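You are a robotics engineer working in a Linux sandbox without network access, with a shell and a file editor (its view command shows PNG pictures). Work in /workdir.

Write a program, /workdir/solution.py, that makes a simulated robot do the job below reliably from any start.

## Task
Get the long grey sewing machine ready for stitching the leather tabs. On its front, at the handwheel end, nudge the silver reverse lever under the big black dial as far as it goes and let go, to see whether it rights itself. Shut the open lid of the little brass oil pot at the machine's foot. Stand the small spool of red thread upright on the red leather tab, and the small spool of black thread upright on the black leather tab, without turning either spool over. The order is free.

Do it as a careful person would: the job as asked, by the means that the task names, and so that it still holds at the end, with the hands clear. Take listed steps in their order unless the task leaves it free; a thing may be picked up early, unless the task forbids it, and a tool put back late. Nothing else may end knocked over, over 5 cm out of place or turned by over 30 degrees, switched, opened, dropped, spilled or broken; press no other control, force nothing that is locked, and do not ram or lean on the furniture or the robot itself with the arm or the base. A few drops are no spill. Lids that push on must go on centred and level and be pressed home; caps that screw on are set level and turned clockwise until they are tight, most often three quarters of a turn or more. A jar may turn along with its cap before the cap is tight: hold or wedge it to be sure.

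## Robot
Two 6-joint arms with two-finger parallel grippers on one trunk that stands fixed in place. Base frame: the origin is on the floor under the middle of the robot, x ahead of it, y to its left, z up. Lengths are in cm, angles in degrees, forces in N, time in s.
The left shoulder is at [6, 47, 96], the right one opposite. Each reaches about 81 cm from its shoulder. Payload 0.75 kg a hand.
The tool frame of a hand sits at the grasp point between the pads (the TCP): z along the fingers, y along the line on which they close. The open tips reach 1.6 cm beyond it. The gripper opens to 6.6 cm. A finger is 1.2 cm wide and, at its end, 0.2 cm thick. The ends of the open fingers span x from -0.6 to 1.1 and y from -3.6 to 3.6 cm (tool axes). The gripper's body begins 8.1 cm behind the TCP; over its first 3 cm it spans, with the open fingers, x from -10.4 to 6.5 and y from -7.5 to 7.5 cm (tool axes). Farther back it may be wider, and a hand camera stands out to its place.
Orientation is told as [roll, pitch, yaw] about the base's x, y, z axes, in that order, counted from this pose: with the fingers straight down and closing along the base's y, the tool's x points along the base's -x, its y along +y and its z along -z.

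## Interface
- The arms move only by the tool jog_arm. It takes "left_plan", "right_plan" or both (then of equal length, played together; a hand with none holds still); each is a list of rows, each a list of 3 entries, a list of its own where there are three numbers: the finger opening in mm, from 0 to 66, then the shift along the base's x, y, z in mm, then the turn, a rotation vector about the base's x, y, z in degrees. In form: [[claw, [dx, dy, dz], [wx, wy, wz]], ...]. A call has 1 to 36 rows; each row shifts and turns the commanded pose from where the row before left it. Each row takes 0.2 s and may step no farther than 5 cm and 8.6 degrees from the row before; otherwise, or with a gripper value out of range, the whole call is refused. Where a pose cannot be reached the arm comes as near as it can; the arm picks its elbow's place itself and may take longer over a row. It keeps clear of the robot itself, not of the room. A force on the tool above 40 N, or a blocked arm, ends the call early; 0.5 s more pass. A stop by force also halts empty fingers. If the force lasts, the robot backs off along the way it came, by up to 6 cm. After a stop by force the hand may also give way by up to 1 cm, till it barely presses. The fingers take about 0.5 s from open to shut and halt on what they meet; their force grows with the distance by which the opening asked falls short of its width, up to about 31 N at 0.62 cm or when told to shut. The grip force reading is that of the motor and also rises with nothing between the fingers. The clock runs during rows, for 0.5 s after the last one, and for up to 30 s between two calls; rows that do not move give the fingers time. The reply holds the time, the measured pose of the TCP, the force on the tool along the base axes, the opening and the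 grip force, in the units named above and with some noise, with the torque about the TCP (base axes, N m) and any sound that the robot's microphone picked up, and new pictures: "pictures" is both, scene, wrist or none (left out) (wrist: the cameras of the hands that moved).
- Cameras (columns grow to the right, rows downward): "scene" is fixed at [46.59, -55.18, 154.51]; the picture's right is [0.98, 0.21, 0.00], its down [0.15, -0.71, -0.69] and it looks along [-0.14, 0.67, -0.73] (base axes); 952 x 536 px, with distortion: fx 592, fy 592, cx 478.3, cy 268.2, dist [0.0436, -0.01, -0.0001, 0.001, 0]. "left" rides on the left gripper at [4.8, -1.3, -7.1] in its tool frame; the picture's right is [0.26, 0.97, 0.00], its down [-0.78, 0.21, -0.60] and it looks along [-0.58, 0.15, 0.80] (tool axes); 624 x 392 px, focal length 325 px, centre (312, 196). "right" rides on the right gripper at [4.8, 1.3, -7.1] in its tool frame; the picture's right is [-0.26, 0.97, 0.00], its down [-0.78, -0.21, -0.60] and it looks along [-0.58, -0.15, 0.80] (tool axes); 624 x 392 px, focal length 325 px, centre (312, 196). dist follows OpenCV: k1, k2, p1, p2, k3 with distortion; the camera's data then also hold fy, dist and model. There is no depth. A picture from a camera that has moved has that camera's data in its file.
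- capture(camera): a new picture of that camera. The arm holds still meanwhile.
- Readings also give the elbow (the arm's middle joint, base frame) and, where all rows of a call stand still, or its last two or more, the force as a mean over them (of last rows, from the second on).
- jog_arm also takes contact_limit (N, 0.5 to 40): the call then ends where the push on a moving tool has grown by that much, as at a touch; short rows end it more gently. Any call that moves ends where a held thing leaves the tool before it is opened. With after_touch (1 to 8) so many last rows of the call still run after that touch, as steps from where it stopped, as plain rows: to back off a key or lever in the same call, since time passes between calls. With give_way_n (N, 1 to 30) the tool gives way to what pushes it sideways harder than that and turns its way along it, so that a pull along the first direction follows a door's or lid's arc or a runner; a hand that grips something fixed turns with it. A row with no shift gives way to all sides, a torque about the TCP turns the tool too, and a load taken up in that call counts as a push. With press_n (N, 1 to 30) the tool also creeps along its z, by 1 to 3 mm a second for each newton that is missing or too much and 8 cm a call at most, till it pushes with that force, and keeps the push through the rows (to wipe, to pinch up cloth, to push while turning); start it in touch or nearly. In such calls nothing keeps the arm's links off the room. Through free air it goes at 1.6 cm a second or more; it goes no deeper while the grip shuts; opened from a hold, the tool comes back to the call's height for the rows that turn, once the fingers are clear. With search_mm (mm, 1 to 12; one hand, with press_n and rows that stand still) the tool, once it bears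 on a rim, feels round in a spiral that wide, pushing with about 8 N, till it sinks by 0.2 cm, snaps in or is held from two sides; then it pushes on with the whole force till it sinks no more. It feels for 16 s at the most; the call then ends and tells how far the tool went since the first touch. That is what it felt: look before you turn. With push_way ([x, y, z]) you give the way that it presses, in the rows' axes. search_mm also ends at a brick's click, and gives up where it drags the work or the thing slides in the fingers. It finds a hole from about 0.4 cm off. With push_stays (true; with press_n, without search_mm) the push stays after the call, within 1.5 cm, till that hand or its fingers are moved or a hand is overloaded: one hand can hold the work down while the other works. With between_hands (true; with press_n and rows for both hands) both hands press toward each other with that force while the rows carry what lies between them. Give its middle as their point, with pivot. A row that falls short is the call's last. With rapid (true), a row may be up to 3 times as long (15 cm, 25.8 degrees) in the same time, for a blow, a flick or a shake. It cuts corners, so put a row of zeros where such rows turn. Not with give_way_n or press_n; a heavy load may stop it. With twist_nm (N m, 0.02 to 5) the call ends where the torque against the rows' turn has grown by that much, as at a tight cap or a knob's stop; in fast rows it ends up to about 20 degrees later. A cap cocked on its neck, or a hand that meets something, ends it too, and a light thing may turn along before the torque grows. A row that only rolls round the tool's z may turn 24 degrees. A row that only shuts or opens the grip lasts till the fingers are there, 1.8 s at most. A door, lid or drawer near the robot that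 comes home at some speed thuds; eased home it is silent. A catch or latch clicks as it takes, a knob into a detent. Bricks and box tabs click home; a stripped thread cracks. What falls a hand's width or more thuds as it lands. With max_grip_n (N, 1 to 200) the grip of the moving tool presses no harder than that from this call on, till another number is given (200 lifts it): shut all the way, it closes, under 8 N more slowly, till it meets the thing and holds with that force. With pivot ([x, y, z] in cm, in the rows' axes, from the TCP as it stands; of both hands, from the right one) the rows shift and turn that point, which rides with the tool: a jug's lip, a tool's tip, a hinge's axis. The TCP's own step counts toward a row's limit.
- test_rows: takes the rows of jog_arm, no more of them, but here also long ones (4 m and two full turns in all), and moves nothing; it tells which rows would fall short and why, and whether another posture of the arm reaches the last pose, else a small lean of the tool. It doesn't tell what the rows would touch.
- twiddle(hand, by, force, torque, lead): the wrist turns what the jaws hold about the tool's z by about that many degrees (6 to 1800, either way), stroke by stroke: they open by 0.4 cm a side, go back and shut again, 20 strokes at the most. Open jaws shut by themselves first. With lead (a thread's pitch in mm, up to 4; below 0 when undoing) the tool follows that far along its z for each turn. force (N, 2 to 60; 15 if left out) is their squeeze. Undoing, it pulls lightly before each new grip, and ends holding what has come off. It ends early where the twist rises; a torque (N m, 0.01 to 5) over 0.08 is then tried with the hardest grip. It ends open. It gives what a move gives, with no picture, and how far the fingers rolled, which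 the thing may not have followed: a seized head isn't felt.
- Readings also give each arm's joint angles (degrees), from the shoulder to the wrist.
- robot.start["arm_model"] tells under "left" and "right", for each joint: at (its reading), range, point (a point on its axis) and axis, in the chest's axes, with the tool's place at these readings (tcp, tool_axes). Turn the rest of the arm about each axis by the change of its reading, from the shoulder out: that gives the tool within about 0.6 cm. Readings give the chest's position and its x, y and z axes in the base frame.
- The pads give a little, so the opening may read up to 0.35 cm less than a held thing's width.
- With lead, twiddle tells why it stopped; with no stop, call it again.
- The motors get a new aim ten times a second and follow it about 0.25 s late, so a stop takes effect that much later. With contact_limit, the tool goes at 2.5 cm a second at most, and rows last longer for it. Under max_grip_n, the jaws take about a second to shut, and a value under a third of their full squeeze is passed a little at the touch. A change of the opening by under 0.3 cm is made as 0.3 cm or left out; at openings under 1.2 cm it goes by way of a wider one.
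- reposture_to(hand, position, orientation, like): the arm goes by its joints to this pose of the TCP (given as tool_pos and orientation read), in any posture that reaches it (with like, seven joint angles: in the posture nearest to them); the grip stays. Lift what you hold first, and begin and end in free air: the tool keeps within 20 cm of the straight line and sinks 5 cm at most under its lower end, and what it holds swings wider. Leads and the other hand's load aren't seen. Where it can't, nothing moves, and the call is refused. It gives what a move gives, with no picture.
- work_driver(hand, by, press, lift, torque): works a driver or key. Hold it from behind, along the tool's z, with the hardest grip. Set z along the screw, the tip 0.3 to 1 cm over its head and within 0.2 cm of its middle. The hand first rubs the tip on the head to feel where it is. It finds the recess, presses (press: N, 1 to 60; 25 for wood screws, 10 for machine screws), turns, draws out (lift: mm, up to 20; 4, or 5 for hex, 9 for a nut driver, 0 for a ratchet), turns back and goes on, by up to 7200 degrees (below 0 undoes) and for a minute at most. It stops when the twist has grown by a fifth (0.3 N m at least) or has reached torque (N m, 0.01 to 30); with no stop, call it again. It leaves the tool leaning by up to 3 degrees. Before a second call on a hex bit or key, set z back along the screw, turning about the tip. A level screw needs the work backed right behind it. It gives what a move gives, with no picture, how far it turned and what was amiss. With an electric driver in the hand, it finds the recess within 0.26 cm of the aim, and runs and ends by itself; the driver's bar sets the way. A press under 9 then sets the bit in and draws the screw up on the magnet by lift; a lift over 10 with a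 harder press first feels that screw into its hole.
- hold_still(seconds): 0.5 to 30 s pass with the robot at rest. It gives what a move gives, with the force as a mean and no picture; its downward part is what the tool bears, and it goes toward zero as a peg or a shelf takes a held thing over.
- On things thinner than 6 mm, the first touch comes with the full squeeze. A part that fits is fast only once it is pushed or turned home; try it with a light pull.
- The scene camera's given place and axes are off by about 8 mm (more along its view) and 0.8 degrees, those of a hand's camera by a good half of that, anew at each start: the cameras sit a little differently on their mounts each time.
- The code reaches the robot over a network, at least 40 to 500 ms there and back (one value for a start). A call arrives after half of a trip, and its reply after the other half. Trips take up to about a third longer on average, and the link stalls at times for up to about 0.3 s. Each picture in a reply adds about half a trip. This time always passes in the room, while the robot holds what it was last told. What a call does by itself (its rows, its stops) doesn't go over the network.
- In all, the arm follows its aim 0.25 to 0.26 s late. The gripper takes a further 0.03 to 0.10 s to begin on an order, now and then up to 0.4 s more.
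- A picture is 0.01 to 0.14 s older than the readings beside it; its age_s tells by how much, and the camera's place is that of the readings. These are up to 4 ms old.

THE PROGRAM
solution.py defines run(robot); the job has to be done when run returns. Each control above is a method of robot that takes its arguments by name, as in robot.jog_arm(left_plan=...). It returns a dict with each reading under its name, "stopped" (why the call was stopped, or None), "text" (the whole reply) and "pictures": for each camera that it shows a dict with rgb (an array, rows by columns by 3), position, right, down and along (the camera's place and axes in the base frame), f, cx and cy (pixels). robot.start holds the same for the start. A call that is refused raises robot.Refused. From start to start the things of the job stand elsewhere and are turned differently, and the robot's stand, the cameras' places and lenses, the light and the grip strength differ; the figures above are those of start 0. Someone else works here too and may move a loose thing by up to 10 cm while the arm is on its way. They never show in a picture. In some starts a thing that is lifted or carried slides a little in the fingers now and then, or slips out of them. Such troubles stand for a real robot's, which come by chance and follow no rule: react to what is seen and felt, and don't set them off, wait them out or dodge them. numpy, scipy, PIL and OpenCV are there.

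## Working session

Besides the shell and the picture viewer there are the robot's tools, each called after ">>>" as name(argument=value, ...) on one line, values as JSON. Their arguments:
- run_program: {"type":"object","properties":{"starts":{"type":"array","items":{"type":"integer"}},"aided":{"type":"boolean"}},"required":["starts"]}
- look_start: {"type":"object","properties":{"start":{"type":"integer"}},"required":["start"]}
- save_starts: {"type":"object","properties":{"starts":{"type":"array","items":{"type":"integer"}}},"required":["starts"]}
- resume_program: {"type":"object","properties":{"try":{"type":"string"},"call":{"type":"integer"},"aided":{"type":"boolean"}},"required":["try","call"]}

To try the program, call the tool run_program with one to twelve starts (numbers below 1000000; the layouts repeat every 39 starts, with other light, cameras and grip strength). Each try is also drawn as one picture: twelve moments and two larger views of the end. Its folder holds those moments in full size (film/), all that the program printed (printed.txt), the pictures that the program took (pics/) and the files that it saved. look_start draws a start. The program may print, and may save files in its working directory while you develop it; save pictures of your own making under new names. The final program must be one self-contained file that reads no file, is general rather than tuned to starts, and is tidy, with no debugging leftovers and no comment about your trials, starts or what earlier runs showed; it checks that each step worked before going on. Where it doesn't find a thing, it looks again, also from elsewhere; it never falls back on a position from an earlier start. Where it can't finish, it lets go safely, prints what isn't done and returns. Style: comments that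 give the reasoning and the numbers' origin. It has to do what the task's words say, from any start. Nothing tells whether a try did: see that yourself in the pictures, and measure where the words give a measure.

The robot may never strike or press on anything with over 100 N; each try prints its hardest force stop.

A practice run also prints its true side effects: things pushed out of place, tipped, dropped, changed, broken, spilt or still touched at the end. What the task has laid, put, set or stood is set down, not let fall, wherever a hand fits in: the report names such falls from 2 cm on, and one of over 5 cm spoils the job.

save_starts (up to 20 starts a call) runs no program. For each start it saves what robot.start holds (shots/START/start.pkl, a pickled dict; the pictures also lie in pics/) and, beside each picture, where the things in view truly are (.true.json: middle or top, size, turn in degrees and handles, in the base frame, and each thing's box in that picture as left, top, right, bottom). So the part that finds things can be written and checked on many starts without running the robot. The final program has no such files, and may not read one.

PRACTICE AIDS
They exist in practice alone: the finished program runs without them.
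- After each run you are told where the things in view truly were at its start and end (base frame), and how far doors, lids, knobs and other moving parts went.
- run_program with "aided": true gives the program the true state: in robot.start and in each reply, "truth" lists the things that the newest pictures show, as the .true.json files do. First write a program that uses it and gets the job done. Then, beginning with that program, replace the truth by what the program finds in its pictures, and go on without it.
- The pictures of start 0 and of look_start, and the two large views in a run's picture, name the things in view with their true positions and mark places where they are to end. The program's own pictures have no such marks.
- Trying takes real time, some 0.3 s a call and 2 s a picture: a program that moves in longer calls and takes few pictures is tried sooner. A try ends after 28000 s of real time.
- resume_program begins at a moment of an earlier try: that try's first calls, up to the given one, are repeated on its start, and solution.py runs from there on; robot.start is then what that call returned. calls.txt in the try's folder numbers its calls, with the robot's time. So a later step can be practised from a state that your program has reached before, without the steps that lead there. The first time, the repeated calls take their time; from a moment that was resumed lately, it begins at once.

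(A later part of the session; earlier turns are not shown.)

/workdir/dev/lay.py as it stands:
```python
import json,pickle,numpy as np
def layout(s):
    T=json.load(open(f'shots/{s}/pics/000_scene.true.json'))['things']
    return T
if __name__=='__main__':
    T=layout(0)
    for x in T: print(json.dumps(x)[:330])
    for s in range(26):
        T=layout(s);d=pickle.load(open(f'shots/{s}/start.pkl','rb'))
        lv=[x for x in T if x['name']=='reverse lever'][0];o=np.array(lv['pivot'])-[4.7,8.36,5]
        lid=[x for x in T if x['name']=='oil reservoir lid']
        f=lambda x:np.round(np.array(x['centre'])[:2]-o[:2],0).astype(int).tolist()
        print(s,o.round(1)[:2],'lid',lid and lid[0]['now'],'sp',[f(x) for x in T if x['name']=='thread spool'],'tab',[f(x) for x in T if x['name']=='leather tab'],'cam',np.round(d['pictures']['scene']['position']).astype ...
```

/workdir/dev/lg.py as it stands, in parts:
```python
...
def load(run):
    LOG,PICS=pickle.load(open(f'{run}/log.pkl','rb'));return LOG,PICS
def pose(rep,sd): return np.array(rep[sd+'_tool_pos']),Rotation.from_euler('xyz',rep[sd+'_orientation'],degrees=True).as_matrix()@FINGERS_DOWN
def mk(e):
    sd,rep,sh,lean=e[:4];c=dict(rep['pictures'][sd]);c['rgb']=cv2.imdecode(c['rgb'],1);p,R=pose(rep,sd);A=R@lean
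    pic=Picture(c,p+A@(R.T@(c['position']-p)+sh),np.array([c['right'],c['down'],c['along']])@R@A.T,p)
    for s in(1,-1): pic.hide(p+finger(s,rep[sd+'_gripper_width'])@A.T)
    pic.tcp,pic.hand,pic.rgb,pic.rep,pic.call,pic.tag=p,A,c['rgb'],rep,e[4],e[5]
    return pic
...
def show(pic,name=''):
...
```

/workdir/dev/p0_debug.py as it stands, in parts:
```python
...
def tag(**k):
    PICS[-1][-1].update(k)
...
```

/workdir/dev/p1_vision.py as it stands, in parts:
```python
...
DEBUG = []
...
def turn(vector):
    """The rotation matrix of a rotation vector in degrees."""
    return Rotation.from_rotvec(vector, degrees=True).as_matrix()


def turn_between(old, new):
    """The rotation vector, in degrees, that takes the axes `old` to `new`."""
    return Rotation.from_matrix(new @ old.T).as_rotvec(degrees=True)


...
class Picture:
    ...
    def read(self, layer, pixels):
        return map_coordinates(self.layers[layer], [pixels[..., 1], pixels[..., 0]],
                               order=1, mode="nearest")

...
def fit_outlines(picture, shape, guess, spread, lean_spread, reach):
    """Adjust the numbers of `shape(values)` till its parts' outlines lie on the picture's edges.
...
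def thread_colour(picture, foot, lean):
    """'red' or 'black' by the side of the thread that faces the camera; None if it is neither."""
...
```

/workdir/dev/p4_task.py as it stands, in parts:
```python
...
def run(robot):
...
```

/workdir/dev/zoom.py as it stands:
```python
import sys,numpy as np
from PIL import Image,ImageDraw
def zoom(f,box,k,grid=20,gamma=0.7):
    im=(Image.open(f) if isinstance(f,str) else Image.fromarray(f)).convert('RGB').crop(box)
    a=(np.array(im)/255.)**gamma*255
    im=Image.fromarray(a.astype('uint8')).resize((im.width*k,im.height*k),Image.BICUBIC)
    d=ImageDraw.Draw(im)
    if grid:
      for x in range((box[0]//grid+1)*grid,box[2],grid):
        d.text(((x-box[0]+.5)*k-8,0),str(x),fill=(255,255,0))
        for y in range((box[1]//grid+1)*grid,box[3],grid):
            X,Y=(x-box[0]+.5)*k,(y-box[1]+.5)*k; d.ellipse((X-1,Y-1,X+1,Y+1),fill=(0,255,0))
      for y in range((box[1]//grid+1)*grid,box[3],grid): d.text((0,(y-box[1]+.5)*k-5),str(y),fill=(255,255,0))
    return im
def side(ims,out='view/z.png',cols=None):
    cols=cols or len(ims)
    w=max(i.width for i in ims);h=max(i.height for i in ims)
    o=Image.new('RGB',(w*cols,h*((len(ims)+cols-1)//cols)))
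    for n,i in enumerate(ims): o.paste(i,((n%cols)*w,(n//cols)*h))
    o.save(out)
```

```bash
cd /workdir; python3 - <<'E'
import pickle,glob
for f in sorted(glob.glob('runs/00[67]*/log.pkl')):
    L=pickle.load(open(f,'rb'))[0]
    for i,(s,r) in enumerate(L[2:]):
        for l in r['text'].split('\n'):
            if 'heard' in l or 'out of reach' in l:
                tr=' '.join(str(x['now']) for x in r.get('truth',[]) if x['name'] in("reverse lever", "oil reservoir lid"))
                print(f[5:16],i+1,s,r[s+'_tool_pos'],r[s+'_joint angles'],l.split('can: ')[-1][:90],tr, r.get('heard',''))
E
grep -n "" runs/007_start1/dbg.txt | sed -n '14,62p' | cut -c1-150
```

```text
006_start0/ 21 left [51.82, 17.58, 87.35] [41.1, 26.1, 0.0, 104.7, -77.0, 24.0, 94.8] heard: thud 21.8 110.0 thud
006_start0/ 37 left [52.44, 4.74, 91.02] [52.5, 40.0, 0.0, 71.2, -51.7, 45.1, 74.4] heard: thud -0.0 -0.0 thud
006_start3/ 22 left [51.08, 16.86, 87.27] [40.9, 25.3, 0.0, 105.5, -74.0, 20.6, 88.8] heard: thud 21.5 110.0 thud
006_start3/ 40 left [51.93, 4.15, 91.03] [52.2, 39.2, 0.0, 71.5, -47.2, 43.0, 67.3] heard: thud -0.0 -0.0 thud
007_start0/ 22 left [51.74, 17.5, 87.27] [41.2, 26.2, 0.0, 104.8, -77.5, 24.0, 95.3] heard: thud 22.0 110.0 thud
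007_start0/ 38 left [52.54, 4.8, 91.02] [52.3, 40.3, 0.0, 70.3, -50.4, 45.9, 73.2] heard: thud -0.0 -0.0 thud
007_start0/ 99 right [31.1, -2.53, 87.64] [60.7, 18.7, 0.0, 115.5, -80.5, 0.4, 87.1] row 3 (row 3: joint 6 at its end (1 is at the shoulder); short by 0.9 cm and 2.0 degrees) -0.0 -0.0 
007_start0/ 100 right [30.5, -2.46, 87.73] [61.3, 18.3, 0.0, 116.0, -81.8, 0.3, 87.9] row 1 (row 1: joint 6 at its end (1 is at the shoulder); short by 0.4 cm and 1.0 degrees) -0.0 -0.0 
007_start1/ 22 left [61.45, 17.94, 87.04] [31.7, 37.0, 0.0, 85.4, -51.3, 16.3, 57.8] heard: thud 21.5 110.0 thud
007_start1/ 38 left [62.29, 5.08, 90.5] [41.3, 50.4, 0.0, 52.7, -30.2, 34.6, 36.6] heard: thud -0.0 -0.0 thud
007_start10 20 left [53.41, 21.62, 86.93] [35.6, 25.2, 0.0, 108.8, -91.4, 20.4, 108.9] heard: thud 22.0 110.0 thud
007_start10 35 left [53.47, 8.58, 89.64] [49.7, 38.7, 0.0, 76.1, -54.0, 44.9, 83.3] heard: thud -0.0 -0.0 thud
007_start18 21 left [51.91, 19.67, 86.86] [37.0, 24.3, 0.0, 109.9, -92.1, 17.0, 108.8] heard: thud 22.0 110.0 thud
007_start18 37 left [52.34, 6.57, 90.1] [50.7, 37.2, 0.0, 77.8, -53.0, 40.1, 79.6] heard: thud -0.0 -0.0 thud
007_start5/ 21 left [52.39, 24.51, 87.11] [29.4, 20.6, 0.0, 116.6, -125.3, 11.4, 135.5] heard: thud 22.0 110.0 thud
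007_start5/ 37 left [52.54, 11.41, 90.14] [48.3, 33.1, 0.0, 85.3, -57.0, 41.3, 87.8] heard: thud -0.0 -0.0 thud
007_start5/ 134 right [32.98, -19.87, 87.37] [44.1, 1.7, 0.0, 144.2, 171.4, 13.0, -175.7] row 2 (row 2: joint 6 at its end (1 is at the shoulder); short by 0.7 cm and 1.0 degrees) -0.0 -0.0 
007_start5/ 135 right [31.57, -20.85, 87.5] [44.4, -1.0, 0.0, 147.7, 171.1, 14.2, -175.2] row 2 (row 2: joint 6 at its end (1 is at the shoulder); short by 0.8 cm and 1.0 degrees) -0.0 -0.0 
007_start5/ 140 right [35.89, -14.98, 87.06] [46.4, 10.0, 0.0, 133.5, 173.9, 11.6, -176.3] row 1 (row 1: joint 6 at its end (1 is at the shoulder); short by 0.5 cm and 0.0 degrees) -0.0 -0.0 
007_start5/ 163 right [29.18, -1.58, 108.57] [62.4, 43.0, 0.0, 17.8, 1.6, 119.2, 31.9] row 6 (row 6: the arm is stretched; short by 1.1 cm and 1.0 degrees) -0.0 -0.0 
007_start9/ 23 left [52.05, 8.98, 87.0] [48.7, 36.0, 0.0, 87.3, -62.7, 32.3, 86.7] heard: thud 21.2 110.0 thud
007_start9/ 40 left [52.71, -3.54, 90.28] [54.0, 49.8, 0.0, 53.9, -38.9, 40.2, 54.1] heard: thud -0.0 -0.0 thud
007_start9/ 91 right [37.91, -14.24, 91.9] [45.2, 5.1, 0.0, 126.3, 39.3, 2.0, -42.6] row 4 (row 4: the arm can't take that pose from this posture; short by 1.6 cm and 2.0 degr -0.0 -0.0 
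007_start9/ 96 right [40.06, -10.99, 88.15] [46.2, 15.9, 0.0, 119.2, 143.9, 1.5, -146.6] row 3 (row 3: the arm can't take that pose from this posture; short by 0.3 cm and 0.0 degr -0.0 -0.0 
007_start9/ 97 right [39.95, -11.0, 88.12] [46.4, 15.9, 0.0, 119.2, 147.0, 1.3, -149.6] row 1 (row 1: the arm can't take that pose from this posture; short by 2.6 cm and 5.0 degr -0.0 -0.0 
007_start9/ 99 right [40.3, -10.61, 88.57] [46.3, 16.0, 0.0, 119.5, 164.3, 4.2, -167.5] row 1 (row 1: joint 6 at its end (1 is at the shoulder); short by 2.6 cm and 4.0 degrees) -0.0 -0.0 
007_start9/ 101 right [44.83, -3.16, 83.42] [46.5, 36.4, 0.0, 105.6, 166.0, 23.9, -173.9] row 4 (row 4: joint 6 at its end (1 is at the shoulder); short by 3.0 cm and 4.0 degrees) -0.0 -0.0 
14:  jog l 7 t 14.7 tcp [53.95, 16.6, 95.13] lag [0.51, -0.11, 0.35] rot [-1, 0, -1] F [-13, 9, 1] w 6.59 j [-36, 31, 47]   rev=-0.0 oil=110.0 sp[52.3
15:  jog l 8 t 15.8 tcp [54.08, 16.49, 95.13] lag [0.38, 0.0, 0.35] rot [-1, 0, -1] F [-13, 8, 0] w 6.59 j [-36, 31, 47]   rev=-0.0 oil=110.0 sp[52.3,
16:M [63.28, 6.06, 82.4] [-0.01, 0.05, -0.14] [0.67, 1.0] [0.72, 0.92]
17:  jog l 9 t 17.9 tcp [59.76, 18.25, 91.67] lag [0.5, -0.05, 0.36] rot [-1, 0, -1] F [-14, 9, 2] w 6.59 j [-36, 22, 43]   rev=-0.0 oil=110.0 sp[52.3
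18:  jog l 10 t 19.1 tcp [59.82, 18.21, 91.64] lag [0.44, -0.01, 0.39] rot [-1, 0, -1] F [-14, 8, 1] w 6.59 j [-36, 22, 43]   rev=-0.0 oil=110.0 sp[52
19:M [62.94, 6.03, 82.18] [-0.28, 0.06, 0.08] [0.36, 1.0] [0.7, 0.78]
20:  jog l 11 t 20.8 tcp [59.9, 18.2, 91.71] lag [0.36, 0.0, 0.32] rot [-1, 0, -1] F [-14, 10, 1] w 0.0 j [-36, 22, 43]   rev=-0.0 oil=110.0 sp[52.3,-
21:  jog l 12 t 22.4 tcp [60.64, 18.15, 90.18] lag [0.61, -0.01, 0.41] rot [-1, 0, 0] F [-14, 9, 2] w 0.0 j [-37, 22, 43]   rev=-0.0 oil=110.0 sp[52.3
22:tips [-1.39, 11.88, 6.66]
23:  jog l 13 t 23.7 tcp [60.9, 18.11, 89.89] lag [0.35, 0.03, 0.2] rot [-1, 0, -1] F [-7, 4, 5] w 0.0 j [-38, 21, 44]   rev=-0.0 oil=110.0 sp[52.3,-7
24:  jog l 14 t 25.1 tcp [61.01, 18.07, 89.62] lag [0.24, 0.07, -0.03] rot [-1, 0, -1] F [0, -1, 6] w 0.0 j [-40, 20, 46]   rev=-0.0 oil=110.0 sp[52.3
25:  jog l 15 t 26.5 tcp [61.09, 18.03, 89.31] lag [0.16, 0.11, -0.22] rot [-1, 0, -1] F [2, -2, 6] w 0.0 j [-41, 20, 47]   rev=-0.0 oil=110.0 sp[52.3
26:  jog l 16 t 27.8 tcp [61.17, 17.99, 89.12] lag [0.08, 0.15, -0.53] rot [-1, 1, -1] F [0, -2, 8] w 0.0 j [-42, 19, 48]   rev=1.6 oil=110.0 sp[52.3,
27:  jog l 17 t 29.2 tcp [61.22, 17.96, 88.84] lag [0.03, 0.18, -0.75] rot [0, 1, -1] F [2, -2, 8] w 0.0 j [-43, 19, 50]   rev=4.4 oil=110.0 sp[52.3,-
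28:  jog l 18 t 30.6 tcp [61.23, 17.95, 88.48] lag [0.02, 0.19, -0.89] rot [0, 1, -1] F [3, -4, 9] w 0.0 j [-45, 18, 52]   rev=7.9 oil=110.0 sp[52.3,-
29:  jog l 19 t 31.9 tcp [61.29, 17.96, 88.03] lag [-0.04, 0.18, -0.94] rot [0, 1, -1] F [2, -2, 9] w 0.0 j [-47, 18, 53]   rev=12.1 oil=110.0 sp[52.3
30:  jog l 20 t 33.2 tcp [61.34, 17.95, 87.69] lag [-0.09, 0.19, -1.1] rot [0, 1, 0] F [1, -2, 9] w 0.0 j [-48, 18, 54]   rev=15.3 oil=110.0 sp[52.3,-
31:  jog l 21 t 34.5 tcp [61.4, 17.93, 87.36] lag [-0.15, 0.21, -1.27] rot [0, 2, -1] F [4, -3, 9] w 0.0 j [-50, 17, 56]   rev=18.5 oil=110.0 sp[52.3,
32:  jog l 22 t 35.8 tcp [61.45, 17.94, 87.04] lag [-0.2, 0.2, -1.45] rot [0, 2, -1] F [2, -4, 10] w 0.0 j [-51, 16, 58]  ['heard: thud'] rev=21.5 oil
33:  jog l 23 t 37.2 tcp [61.51, 17.95, 86.96] lag [-0.26, 0.19, -1.87] rot [0, 2, 0] F [-2, 0, 15] w 0.0 j [-53, 16, 60]   rev=22.0 oil=110.0 sp[52.3
34:  jog l 24 t 38.5 tcp [61.52, 17.93, 86.95] lag [-0.27, 0.21, -2.36] rot [0, 2, -1] F [-9, 3, 19] w 0.0 j [-55, 16, 62]   rev=22.0 oil=110.0 sp[52.
35:tips [-0.45, 11.63, 3.48] True
36:  jog l 25 t 39.6 tcp [61.52, 17.92, 86.95] lag [-0.27, 0.22, -2.36] rot [0, 2, -1] F [-10, 4, 20] w 0.0 j [-55, 16, 62]   rev=22.0 oil=110.0 sp[52
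37:  jog l 26 t 43.3 tcp [59.66, 18.42, 90.58] lag [0.27, -0.29, 2.73] rot [-2, -2, -1] F [3, 0, -9] w 0.0 j [-35, 23, 41]   rev=-0.0 oil=110.0 sp[52.
38:  jog l 27 t 44.8 tcp [59.6, 18.33, 90.7] lag [0.33, -0.2, 2.61] rot [-2, -2, -1] F [7, -5, -7] w 6.59 j [-35, 24, 41]   rev=-0.0 oil=110.0 sp[52.3
39:  jog l 28 t 46.0 tcp [59.57, 18.29, 90.72] lag [0.36, -0.16, 2.59] rot [-2, -2, -1] F [2, -1, -7] w 6.59 j [-34, 24, 41]   rev=-0.0 oil=110.0 sp[5
40:stance Stance(merit=np.float64(2.251169821344069), room=np.float64(2.401169821344069), yaw=np.float64(-21.960195545264998), tilt=48)
41:route [0.0, 0.0, 0.0] room 2.07 1.77
42:  jog l 29 t 48.1 tcp [53.96, 13.96, 93.1] lag [-0.02, 0.07, 2.08] rot [-2, -1, -1] F [14, -10, -4] w 6.59 j [-38, 33, 50]   rev=-0.0 oil=110.0 sp[
43:  jog l 30 t 49.1 tcp [53.91, 13.96, 93.15] lag [0.03, 0.07, 2.03] rot [-2, -1, -1] F [14, -10, -4] w 6.59 j [-38, 33, 51]   rev=-0.0 oil=110.0 sp[
44:M [63.07, 5.98, 82.29] [-0.02, 1.02, -0.27] [0.83, 0.67] [0.81, 0.95]
45:  jog l 31 t 50.9 tcp [53.88, 13.99, 93.17] lag [0.06, 0.04, 2.01] rot [-2, -1, -1] F [9, -7, -4] w 0.0 j [-38, 33, 51]   rev=-0.0 oil=110.0 sp[52.
46:  jog l 32 t 52.7 tcp [57.85, 12.76, 94.43] lag [0.43, -0.13, 0.49] rot [-1, 0, -1] F [-15, 9, 1] w 0.0 j [-33, 27, 39]   rev=-0.0 oil=110.0 sp[52.
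47:  jog l 33 t 54.7 tcp [61.69, 12.44, 93.91] lag [0.44, 0.03, 0.51] rot [-1, 0, -1] F [-17, 13, -1] w 0.0 j [-26, 29, 30]   rev=-0.0 oil=110.0 sp[52
48:tips [-0.49, 6.14, 10.29]
49:  jog l 34 t 60.1 tcp [62.04, 5.29, 91.57] lag [0.18, -0.2, 0.66] rot [-1, 0, -1] F [-21, 19, 0] w 0.0 j [-28, 37, 34]   rev=-0.0 oil=16.0 sp[52.3,
50:  jog l 35 t 61.5 tcp [62.12, 5.21, 91.52] lag [0.1, -0.12, 0.21] rot [-1, 0, -1] F [0, 1, 5] w 0.0 j [-28, 36, 35]   rev=-0.0 oil=15.1 sp[52.3,-7.
51:  jog l 36 t 62.7 tcp [62.2, 5.14, 91.15] lag [0.02, -0.05, 0.08] rot [-1, 0, -1] F [4, -4, 6] w 0.0 j [-29, 36, 35]   rev=-0.0 oil=9.8 sp[52.3,-7.
52:  jog l 37 t 64.0 tcp [62.24, 5.13, 90.7] lag [-0.02, -0.04, 0.03] rot [-1, 0, -1] F [4, -3, 6] w 0.0 j [-29, 36, 36]   rev=-0.0 oil=3.0 sp[52.3,-7
53:  jog l 38 t 65.4 tcp [62.29, 5.08, 90.5] lag [-0.07, 0.01, -0.27] rot [0, 1, -1] F [7, -7, 8] w 0.0 j [-30, 35, 37]  ['heard: thud'] rev=-0.0 oil=
54:  jog l 39 t 66.8 tcp [62.33, 5.05, 90.5] lag [-0.11, 0.04, -0.77] rot [0, 1, -1] F [0, 1, 9] w 0.0 j [-31, 34, 37]   rev=-0.0 oil=-0.0 sp[52.3,-7.
55:  jog l 40 t 68.1 tcp [62.35, 5.01, 90.49] lag [-0.13, 0.08, -1.26] rot [0, 1, -1] F [4, -3, 12] w 0.0 j [-31, 34, 38]   rev=-0.0 oil=-0.0 sp[52.3,
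56:  jog l 41 t 69.4 tcp [62.46, 4.92, 90.44] lag [-0.24, 0.17, -1.71] rot [0, 2, -1] F [8, -8, 14] w 0.0 j [-32, 33, 39]   rev=-0.0 oil=-0.0 sp[52.3,
57:tips [0.33, -1.41, 6.86] True
58:  jog l 42 t 71.6 tcp [61.23, 5.17, 90.82] lag [0.23, -0.25, 3.62] rot [-3, -2, -1] F [-2, 3, -7] w 0.0 j [-28, 39, 34]   rev=-0.0 oil=-0.0 sp[52.3
59:  jog l 43 t 73.6 tcp [56.5, 7.93, 93.81] lag [-0.04, -0.01, 2.63] rot [-2, -1, -1] F [17, -17, -1] w 0.0 j [-34, 34, 42]   rev=-0.0 oil=-0.0 sp[52
60:  jog l 44 t 75.1 tcp [56.44, 7.92, 93.79] lag [0.02, 0.0, 2.65] rot [-2, -1, -1] F [17, -16, -2] w 6.59 j [-34, 33, 42]   rev=-0.0 oil=-0.0 sp[52.
61:route [0.0, 0.0, 0.0] room 5.35 2.5
62:  jog l 45 t 76.4 tcp [53.92, 11.73, 92.13] lag [0.15, 0.25, 2.16] rot [-2, -1, 0] F [14, -13, -3] w 6.59 j [-41, 34, 55]   rev=-0.0 oil=-0.0 sp[52
```

```bash
cd /workdir; cat > dev/z4.py <<'E'
exec(open('dev/lg.py').read().split("if __name__")[0])
ims=[]
for run,n in(('runs/007_start5',2),('runs/007_start10',1),('runs/007_start9',1)):
  L,P=load(run)
  for e in [e for e in P if e[5].get('kind')=='spool' and e[5]['foot'] is None][:n]:
    pic=mk(e);ims.append(show(pic,run[5:]));DEBUG.clear();g=pic.tag['before']
    f=fit_outlines(pic,spool_parts,g,[2,2,.8],.7,.6);print(run,e[4],(f.values-g).round(2),f.matched.round(2),f.in_view.round(2),thread_colour(pic,f.values,f.lean))
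L,P=load('runs/007_start5')
ims+= [show(mk(e),'5') for e in P if e[5].get('kind')=='search'][:8]
side(ims,cols=3)
E
python3 dev/z4.py
```

```text
runs/007_start5 70 [ 0.08 -0.29  0.04] [0.27 0.24 0.92 0.88] [1. 1. 1. 1.] red
runs/007_start5 154 [-0.79 -0.16 -0.16] [0.5  0.85 0.67 0.  ] [1.   1.   0.27 0.  ] red
runs/007_start10 84 [ 0.04  0.28 -0.45] [0.   0.15 0.06 0.14] [1.   1.   1.   0.25] None
runs/007_start9 94 [-0.71 -0.47 -0.47] [0.   1.   1.   0.86] [0.   0.32 0.98 1.  ] red
```

View /workdir/view/z.png

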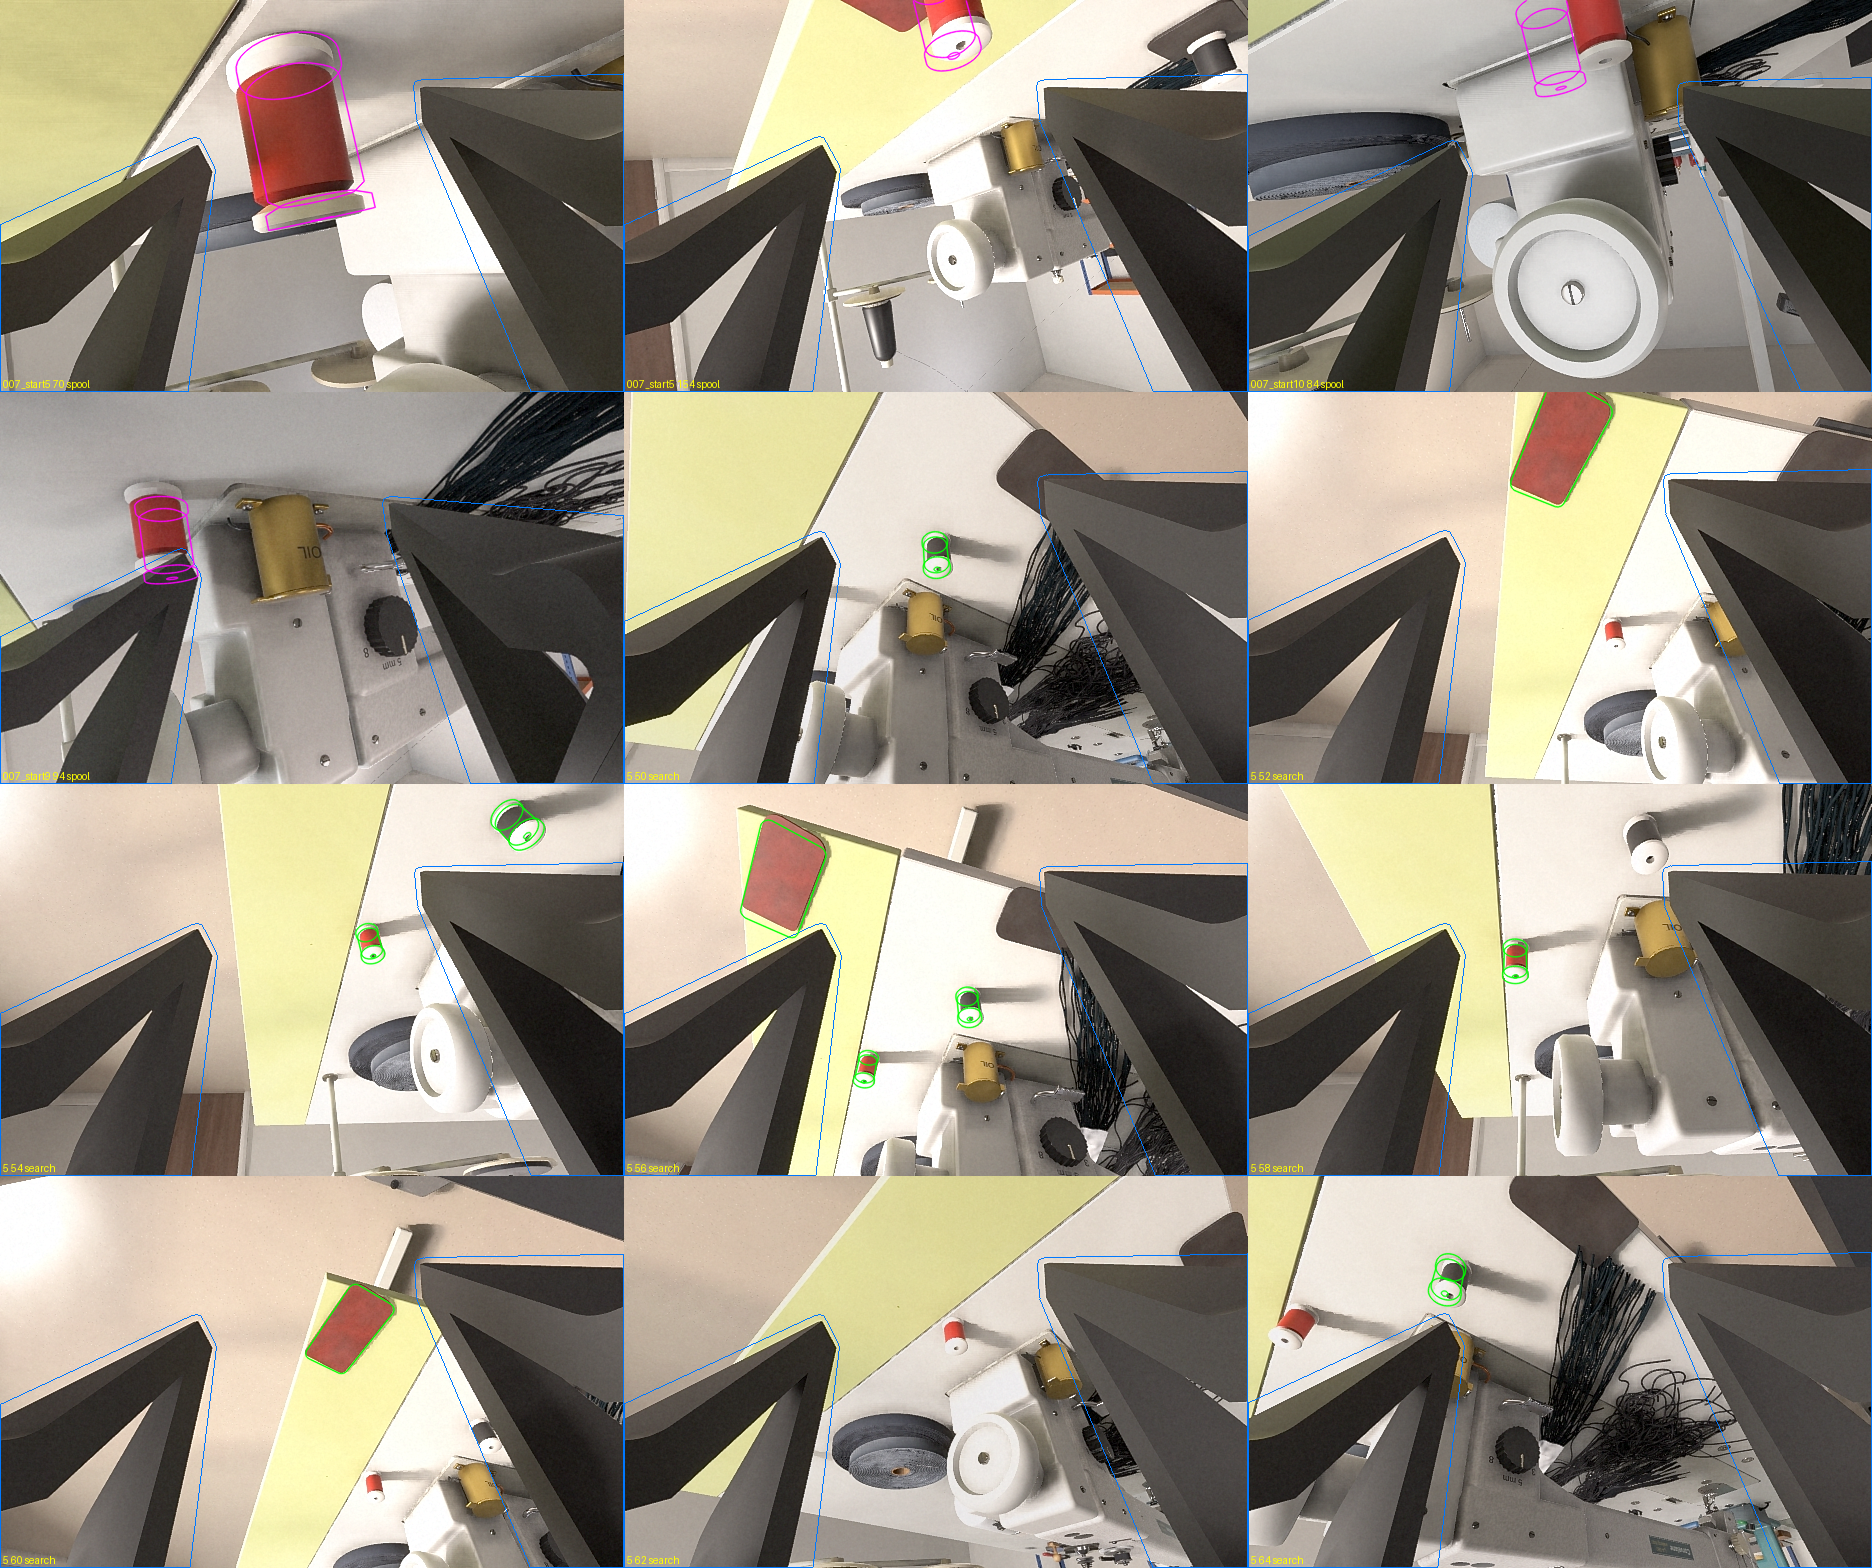

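```bash
cd /workdir; cat > dev/z5.py <<'E'
exec(open('dev/lg.py').read().split("if __name__")[0])
from lay import layout
rows=[]
for run in sorted(glob.glob('runs/00[67]*')):
  L,P=load(run);s=int(run.split('start')[1])%39
  o=np.array([x for x in layout(s) if x['name']=='reverse lever'][0]['pivot'])-[4.7,8.36,5]
  for e in P:
    t=e[5]
    if t.get('fit'):
        pic=mk(e);p,R=pose(e[1],e[0]);A=turn(t['fit'][1])@pic.hand
        d=(A-R)[:,2];err=o-t['fit'][0]
        print(run[5:],e[0][0],t['kind'][:6],'true-est',err.round(1),'20*lean',(20*d).round(1),'lean tool',turn_between(np.eye(3),R.T@A).round(1),'cam',e[2].round(1))
        rows.append((d,err))
D=np.concatenate([r[0] for r in rows]);Er=np.concatenate([r[1] for r in rows]);k=D@Er/(D@D);print(k,Er.std(),(Er-k*D).std())
E
python3 dev/z5.py
```

```text
006_start0 l findma true-est [-1.2 -0.8 -0.3] 20*lean [-0.2 -0.7  0. ] lean tool [ 2.1 -0.2 -1.9] cam [ 0.7 -0.5 -0.5]
006_start0 l sight true-est [-0.6  0.7 -0.8] 20*lean [ 0.2 -0.3  0.2] lean tool [ 0.7 -1.  -2.5] cam [ 0.7 -0.5 -0.5]
006_start0 l sight true-est [-0.4  0.6 -0.8] 20*lean [ 0.2 -0.3  0.3] lean tool [ 0.6 -1.2 -2.6] cam [ 0.7 -0.5 -0.5]
006_start0 l before true-est [ 0.   0.8 -0.5] 20*lean [ 0.2 -0.4  0.3] lean tool [ 1.1 -1.1 -2.8] cam [ 0.7 -0.5 -0.5]
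006_start0 l sight true-est [-0.1  0.7 -0.7] 20*lean [-0.1 -0.4  0. ] lean tool [ 1.  -0.1 -2. ] cam [ 0.7 -0.5 -0.5]
006_start0 l sight true-est [ 0.2  0.8 -0.6] 20*lean [-0.4 -0.4 -0.3] lean tool [ 1.4  1.  -1.3] cam [ 0.7 -0.5 -0.5]
006_start0 r sight true-est [ 0.4 -0.3 -1.2] 20*lean [ 0.5 -0.1  0.2] lean tool [ 1.  -1.2 -4.9] cam [-0.1 -0.5  0.3]
006_start3 l findma true-est [-0.9  0.7 -1.5] 20*lean [-0.  -0.8  0.2] lean tool [ 2.2 -1.  -3.5] cam [-0.5 -0.7  0.5]
006_start3 l sight true-est [ 0.3  1.7 -1.4] 20*lean [ 0.4 -0.5  0.5] lean tool [ 1.1 -2.2 -5.1] cam [-0.5 -0.7  0.5]
006_start3 l sight true-est [-0.   1.5 -1.2] 20*lean [ 0.7 -0.2  0.7] lean tool [-0.1 -2.8 -4.7] cam [-0.5 -0.7  0.5]
006_start3 l before true-est [ 0.7  1.5 -0.7] 20*lean [ 0.6 -0.3  0.7] lean tool [ 0.3 -2.7 -4.7] cam [-0.5 -0.7  0.5]
006_start3 l sight true-est [ 0.4  1.6 -1.1] 20*lean [ 0.5 -0.3  0.5] lean tool [ 0.4 -2.  -4.6] cam [-0.5 -0.7  0.5]
006_start3 l sight true-est [ 0.6  1.5 -0.9] 20*lean [ 0.2 -0.1  0.2] lean tool [ 0.1 -0.9 -3.9] cam [-0.5 -0.7  0.5]
006_start3 r sight true-est [ 0.4 -0.4 -1.1] 20*lean [0.2 0.4 0.3] lean tool [-0.5 -1.3 -1.5] cam [ 0.  -0.4  0.1]
007_start0 l findma true-est [-1.1 -0.4 -0.2] 20*lean [-0.3 -0.9  0. ] lean tool [ 2.8 -0.2 -1.5] cam [ 0.7 -0.5 -0.5]
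007_start0 l sight true-est [-0.5  0.8 -0.9] 20*lean [ 0.2 -0.4  0.3] lean tool [ 1.  -1.2 -2.3] cam [ 0.7 -0.5 -0.5]
007_start0 l sight true-est [-0.4  0.7 -0.8] 20*lean [ 0.3 -0.4  0.4] lean tool [ 0.8 -1.5 -2.4] cam [ 0.7 -0.5 -0.5]
007_start0 l before true-est [ 0.1  0.8 -0.6] 20*lean [ 0.2 -0.5  0.3] lean tool [ 1.1 -1.4 -2.6] cam [ 0.7 -0.5 -0.5]
007_start0 l sight true-est [-0.2  0.8 -0.8] 20*lean [ 0.1 -0.5  0.2] lean tool [ 1.2 -0.8 -1.7] cam [ 0.7 -0.5 -0.5]
007_start0 l lid true-est [ 0.1  0.8 -0.7] 20*lean [-0.2 -0.5 -0.1] lean tool [ 1.5  0.4 -1. ] cam [ 0.7 -0.5 -0.5]
007_start0 r sight true-est [ 0.5 -0.4 -1.2] 20*lean [ 0.4 -0.   0.2] lean tool [ 0.8 -1.2 -5.1] cam [-0.1 -0.5  0.3]
007_start1 l findma true-est [-0.9 -0.1 -0.6] 20*lean [-0.2 -0.7  0. ] lean tool [ 2.1 -0.3 -1.6] cam [ 0.5  0.4 -0.1]
007_start1 l sight true-est [-0.2  0.6 -0.5] 20*lean [ 0.2 -0.3  0.3] lean tool [ 0.8 -1.1 -2.4] cam [ 0.5  0.4 -0.1]
007_start1 l sight true-est [ 0.   0.6 -0.4] 20*lean [ 0.2 -0.4  0.2] lean tool [ 0.9 -1.1 -2.3] cam [ 0.5  0.4 -0.1]
007_start1 l before true-est [ 0.4  0.6 -0.2] 20*lean [ 0.1 -0.4  0.3] lean tool [ 1.  -1.1 -2.5] cam [ 0.5  0.4 -0.1]
007_start1 l sight true-est [ 0.2  0.7 -0.3] 20*lean [-0.1 -0.4  0. ] lean tool [ 1.3 -0.1 -2.2] cam [ 0.5  0.4 -0.1]
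007_start1 l lid true-est [ 0.3  0.6 -0.2] 20*lean [-0.2 -0.3 -0.2] lean tool [ 1.1  0.6 -2.5] cam [ 0.5  0.4 -0.1]
007_start1 r sight true-est [ 0.6 -0.4 -1.3] 20*lean [-0.   0.6  0.2] lean tool [-1.4 -1.1 -4.2] cam [ 0.  -0.6  0.6]
007_start10 l findma true-est [ 2.  -1.9  2.2] 20*lean [0.6 0.5 0.2] lean tool [-1.8 -1.  -1.8] cam [-0.1 -0.4  0. ]
007_start10 l sight true-est [-1.7 -4.2  1.8] 20*lean [0.1 0.3 0. ] lean tool [-0.8 -0.  -0.5] cam [-0.1 -0.4  0. ]
007_start10 l sight true-est [-1.4 -3.1  1.1] 20*lean [-0.2 -0.4 -0.1] lean tool [1.4 0.3 1.2] cam [-0.1 -0.4  0. ]
007_start10 l before true-est [-1.6 -3.1  0.5] 20*lean [-0.2 -0.7 -0.1] lean tool [2.  0.4 1.1] cam [-0.1 -0.4  0. ]
007_start10 l sight true-est [-1.1 -3.   1.1] 20*lean [ 0.  -0.6  0.1] lean tool [ 1.7 -0.7  2.5] cam [-0.1 -0.4  0. ]
007_start10 l lid true-est [-0.8 -2.9  1.1] 20*lean [-0.2 -0.9  0. ] lean tool [ 2.6 -0.2  2.8] cam [-0.1 -0.4  0. ]
007_start10 r sight true-est [-0.  -0.1 -0.7] 20*lean [0.2 0.8 0.5] lean tool [-1.5 -2.3 -2.5] cam [-0.3 -0.4  0.1]
007_start18 l findma true-est [ 1.  -0.2  0.3] 20*lean [0.3 0.6 0. ] lean tool [-1.9 -0.2 -1.4] cam [ 0.1 -0.1  0.5]
007_start18 l sight true-est [-0.4 -1.3  0.6] 20*lean [0.4 0.6 0.2] lean tool [-1.9 -0.7 -1. ] cam [ 0.1 -0.1  0.5]
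007_start18 l sight true-est [-0.2 -0.9  0.3] 20*lean [0.2 0.1 0.2] lean tool [-0.5 -0.8 -0.3] cam [ 0.1 -0.1  0.5]
007_start18 l before true-est [-0.1 -1.1  0.2] 20*lean [0.2 0.  0.2] lean tool [-0.2 -0.8 -0.4] cam [ 0.2 -0.1  0.5]
007_start18 l sight true-est [ 0.1 -0.9  0.3] 20*lean [0.3 0.  0.2] lean tool [-0.3 -0.9  0.3] cam [ 0.2 -0.1  0.5]
007_start18 l lid true-est [ 0.4 -0.9  0.5] 20*lean [-0.  0. -0.] lean tool [-0.1  0.1  0.8] cam [ 0.2 -0.1  0.5]
007_start18 r sight true-est [ 0.3 -0.6 -0.8] 20*lean [-0.3  0.9  0.2] lean tool [-2.6 -1.   0.5] cam [-0.  -0.1  0.5]
007_start5 l findma true-est [ 1.1 -0.5  1. ] 20*lean [ 0.   0.5 -0.1] lean tool [-1.3  0.6 -0. ] cam [0.1 0.  0.4]
007_start5 l sight true-est [-0.5 -1.6  0.8] 20*lean [ 0.   0.7 -0.2] lean tool [-2.   0.7  0.9] cam [0.1 0.  0.4]
007_start5 l sight true-est [-0.4 -1.2  0.4] 20*lean [-0.   0.3 -0.1] lean tool [-0.7  0.5  1.8] cam [0.1 0.  0.4]
007_start5 l before true-est [-0.5 -1.1  0.1] 20*lean [-0.1  0.1 -0.1] lean tool [-0.3  0.5  1.8] cam [0.1 0.  0.4]
007_start5 l sight true-est [-0.2 -1.1  0.3] 20*lean [0.2 0.  0.2] lean tool [-0.2 -0.7  2.2] cam [0.1 0.  0.4]
007_start5 l lid true-est [ 0.1 -1.1  0.4] 20*lean [-0.1  0.2 -0.1] lean tool [-0.4  0.5  3.2] cam [0.1 0.  0.4]
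007_start5 r sight true-est [ 0.6 -0.5 -1.3] 20*lean [-0.1  0.7  0.2] lean tool [-1.8 -1.   2. ] cam [-0.4 -0.  -0.1]
007_start9 l findma true-est [ 0.6 -0.6  0.5] 20*lean [-0.1 -0.2 -0. ] lean tool [ 0.6  0.1 -0. ] cam [-0.1  0.6 -0.1]
007_start9 l sight true-est [-0.8 -1.   0.3] 20*lean [0.2 0.1 0.2] lean tool [-0.4 -0.8 -0.5] cam [-0.1  0.6 -0.1]
007_start9 l sight true-est [-0.5 -0.7  0.1] 20*lean [ 0.2 -0.2  0.3] lean tool [ 0.4 -1.1 -0.1] cam [-0.1  0.6 -0.1]
007_start9 l before true-est [-0.4 -0.6  0. ] 20*lean [ 0.2 -0.3  0.2] lean tool [ 0.9 -0.9 -0.1] cam [-0.1  0.6 -0.1]
007_start9 l sight true-est [-0.2 -0.6  0.2] 20*lean [ 0.  -0.3  0.1] lean tool [ 0.9 -0.5  0.5] cam [-0.1  0.6 -0.1]
007_start9 l lid true-est [-0.  -0.5  0.3] 20*lean [-0.2 -0.4 -0.1] lean tool [1.3 0.5 0.9] cam [-0.1  0.6 -0.1]
007_start9 r sight true-est [ 0.5 -1.1 -1.3] 20*lean [ 0.1 -0.   0. ] lean tool [ 0.1 -0.2  1.8] cam [ 0.3  0.9 -0.4]
-7.268356887069153 0.9622288353620121 0.957361943112361
```

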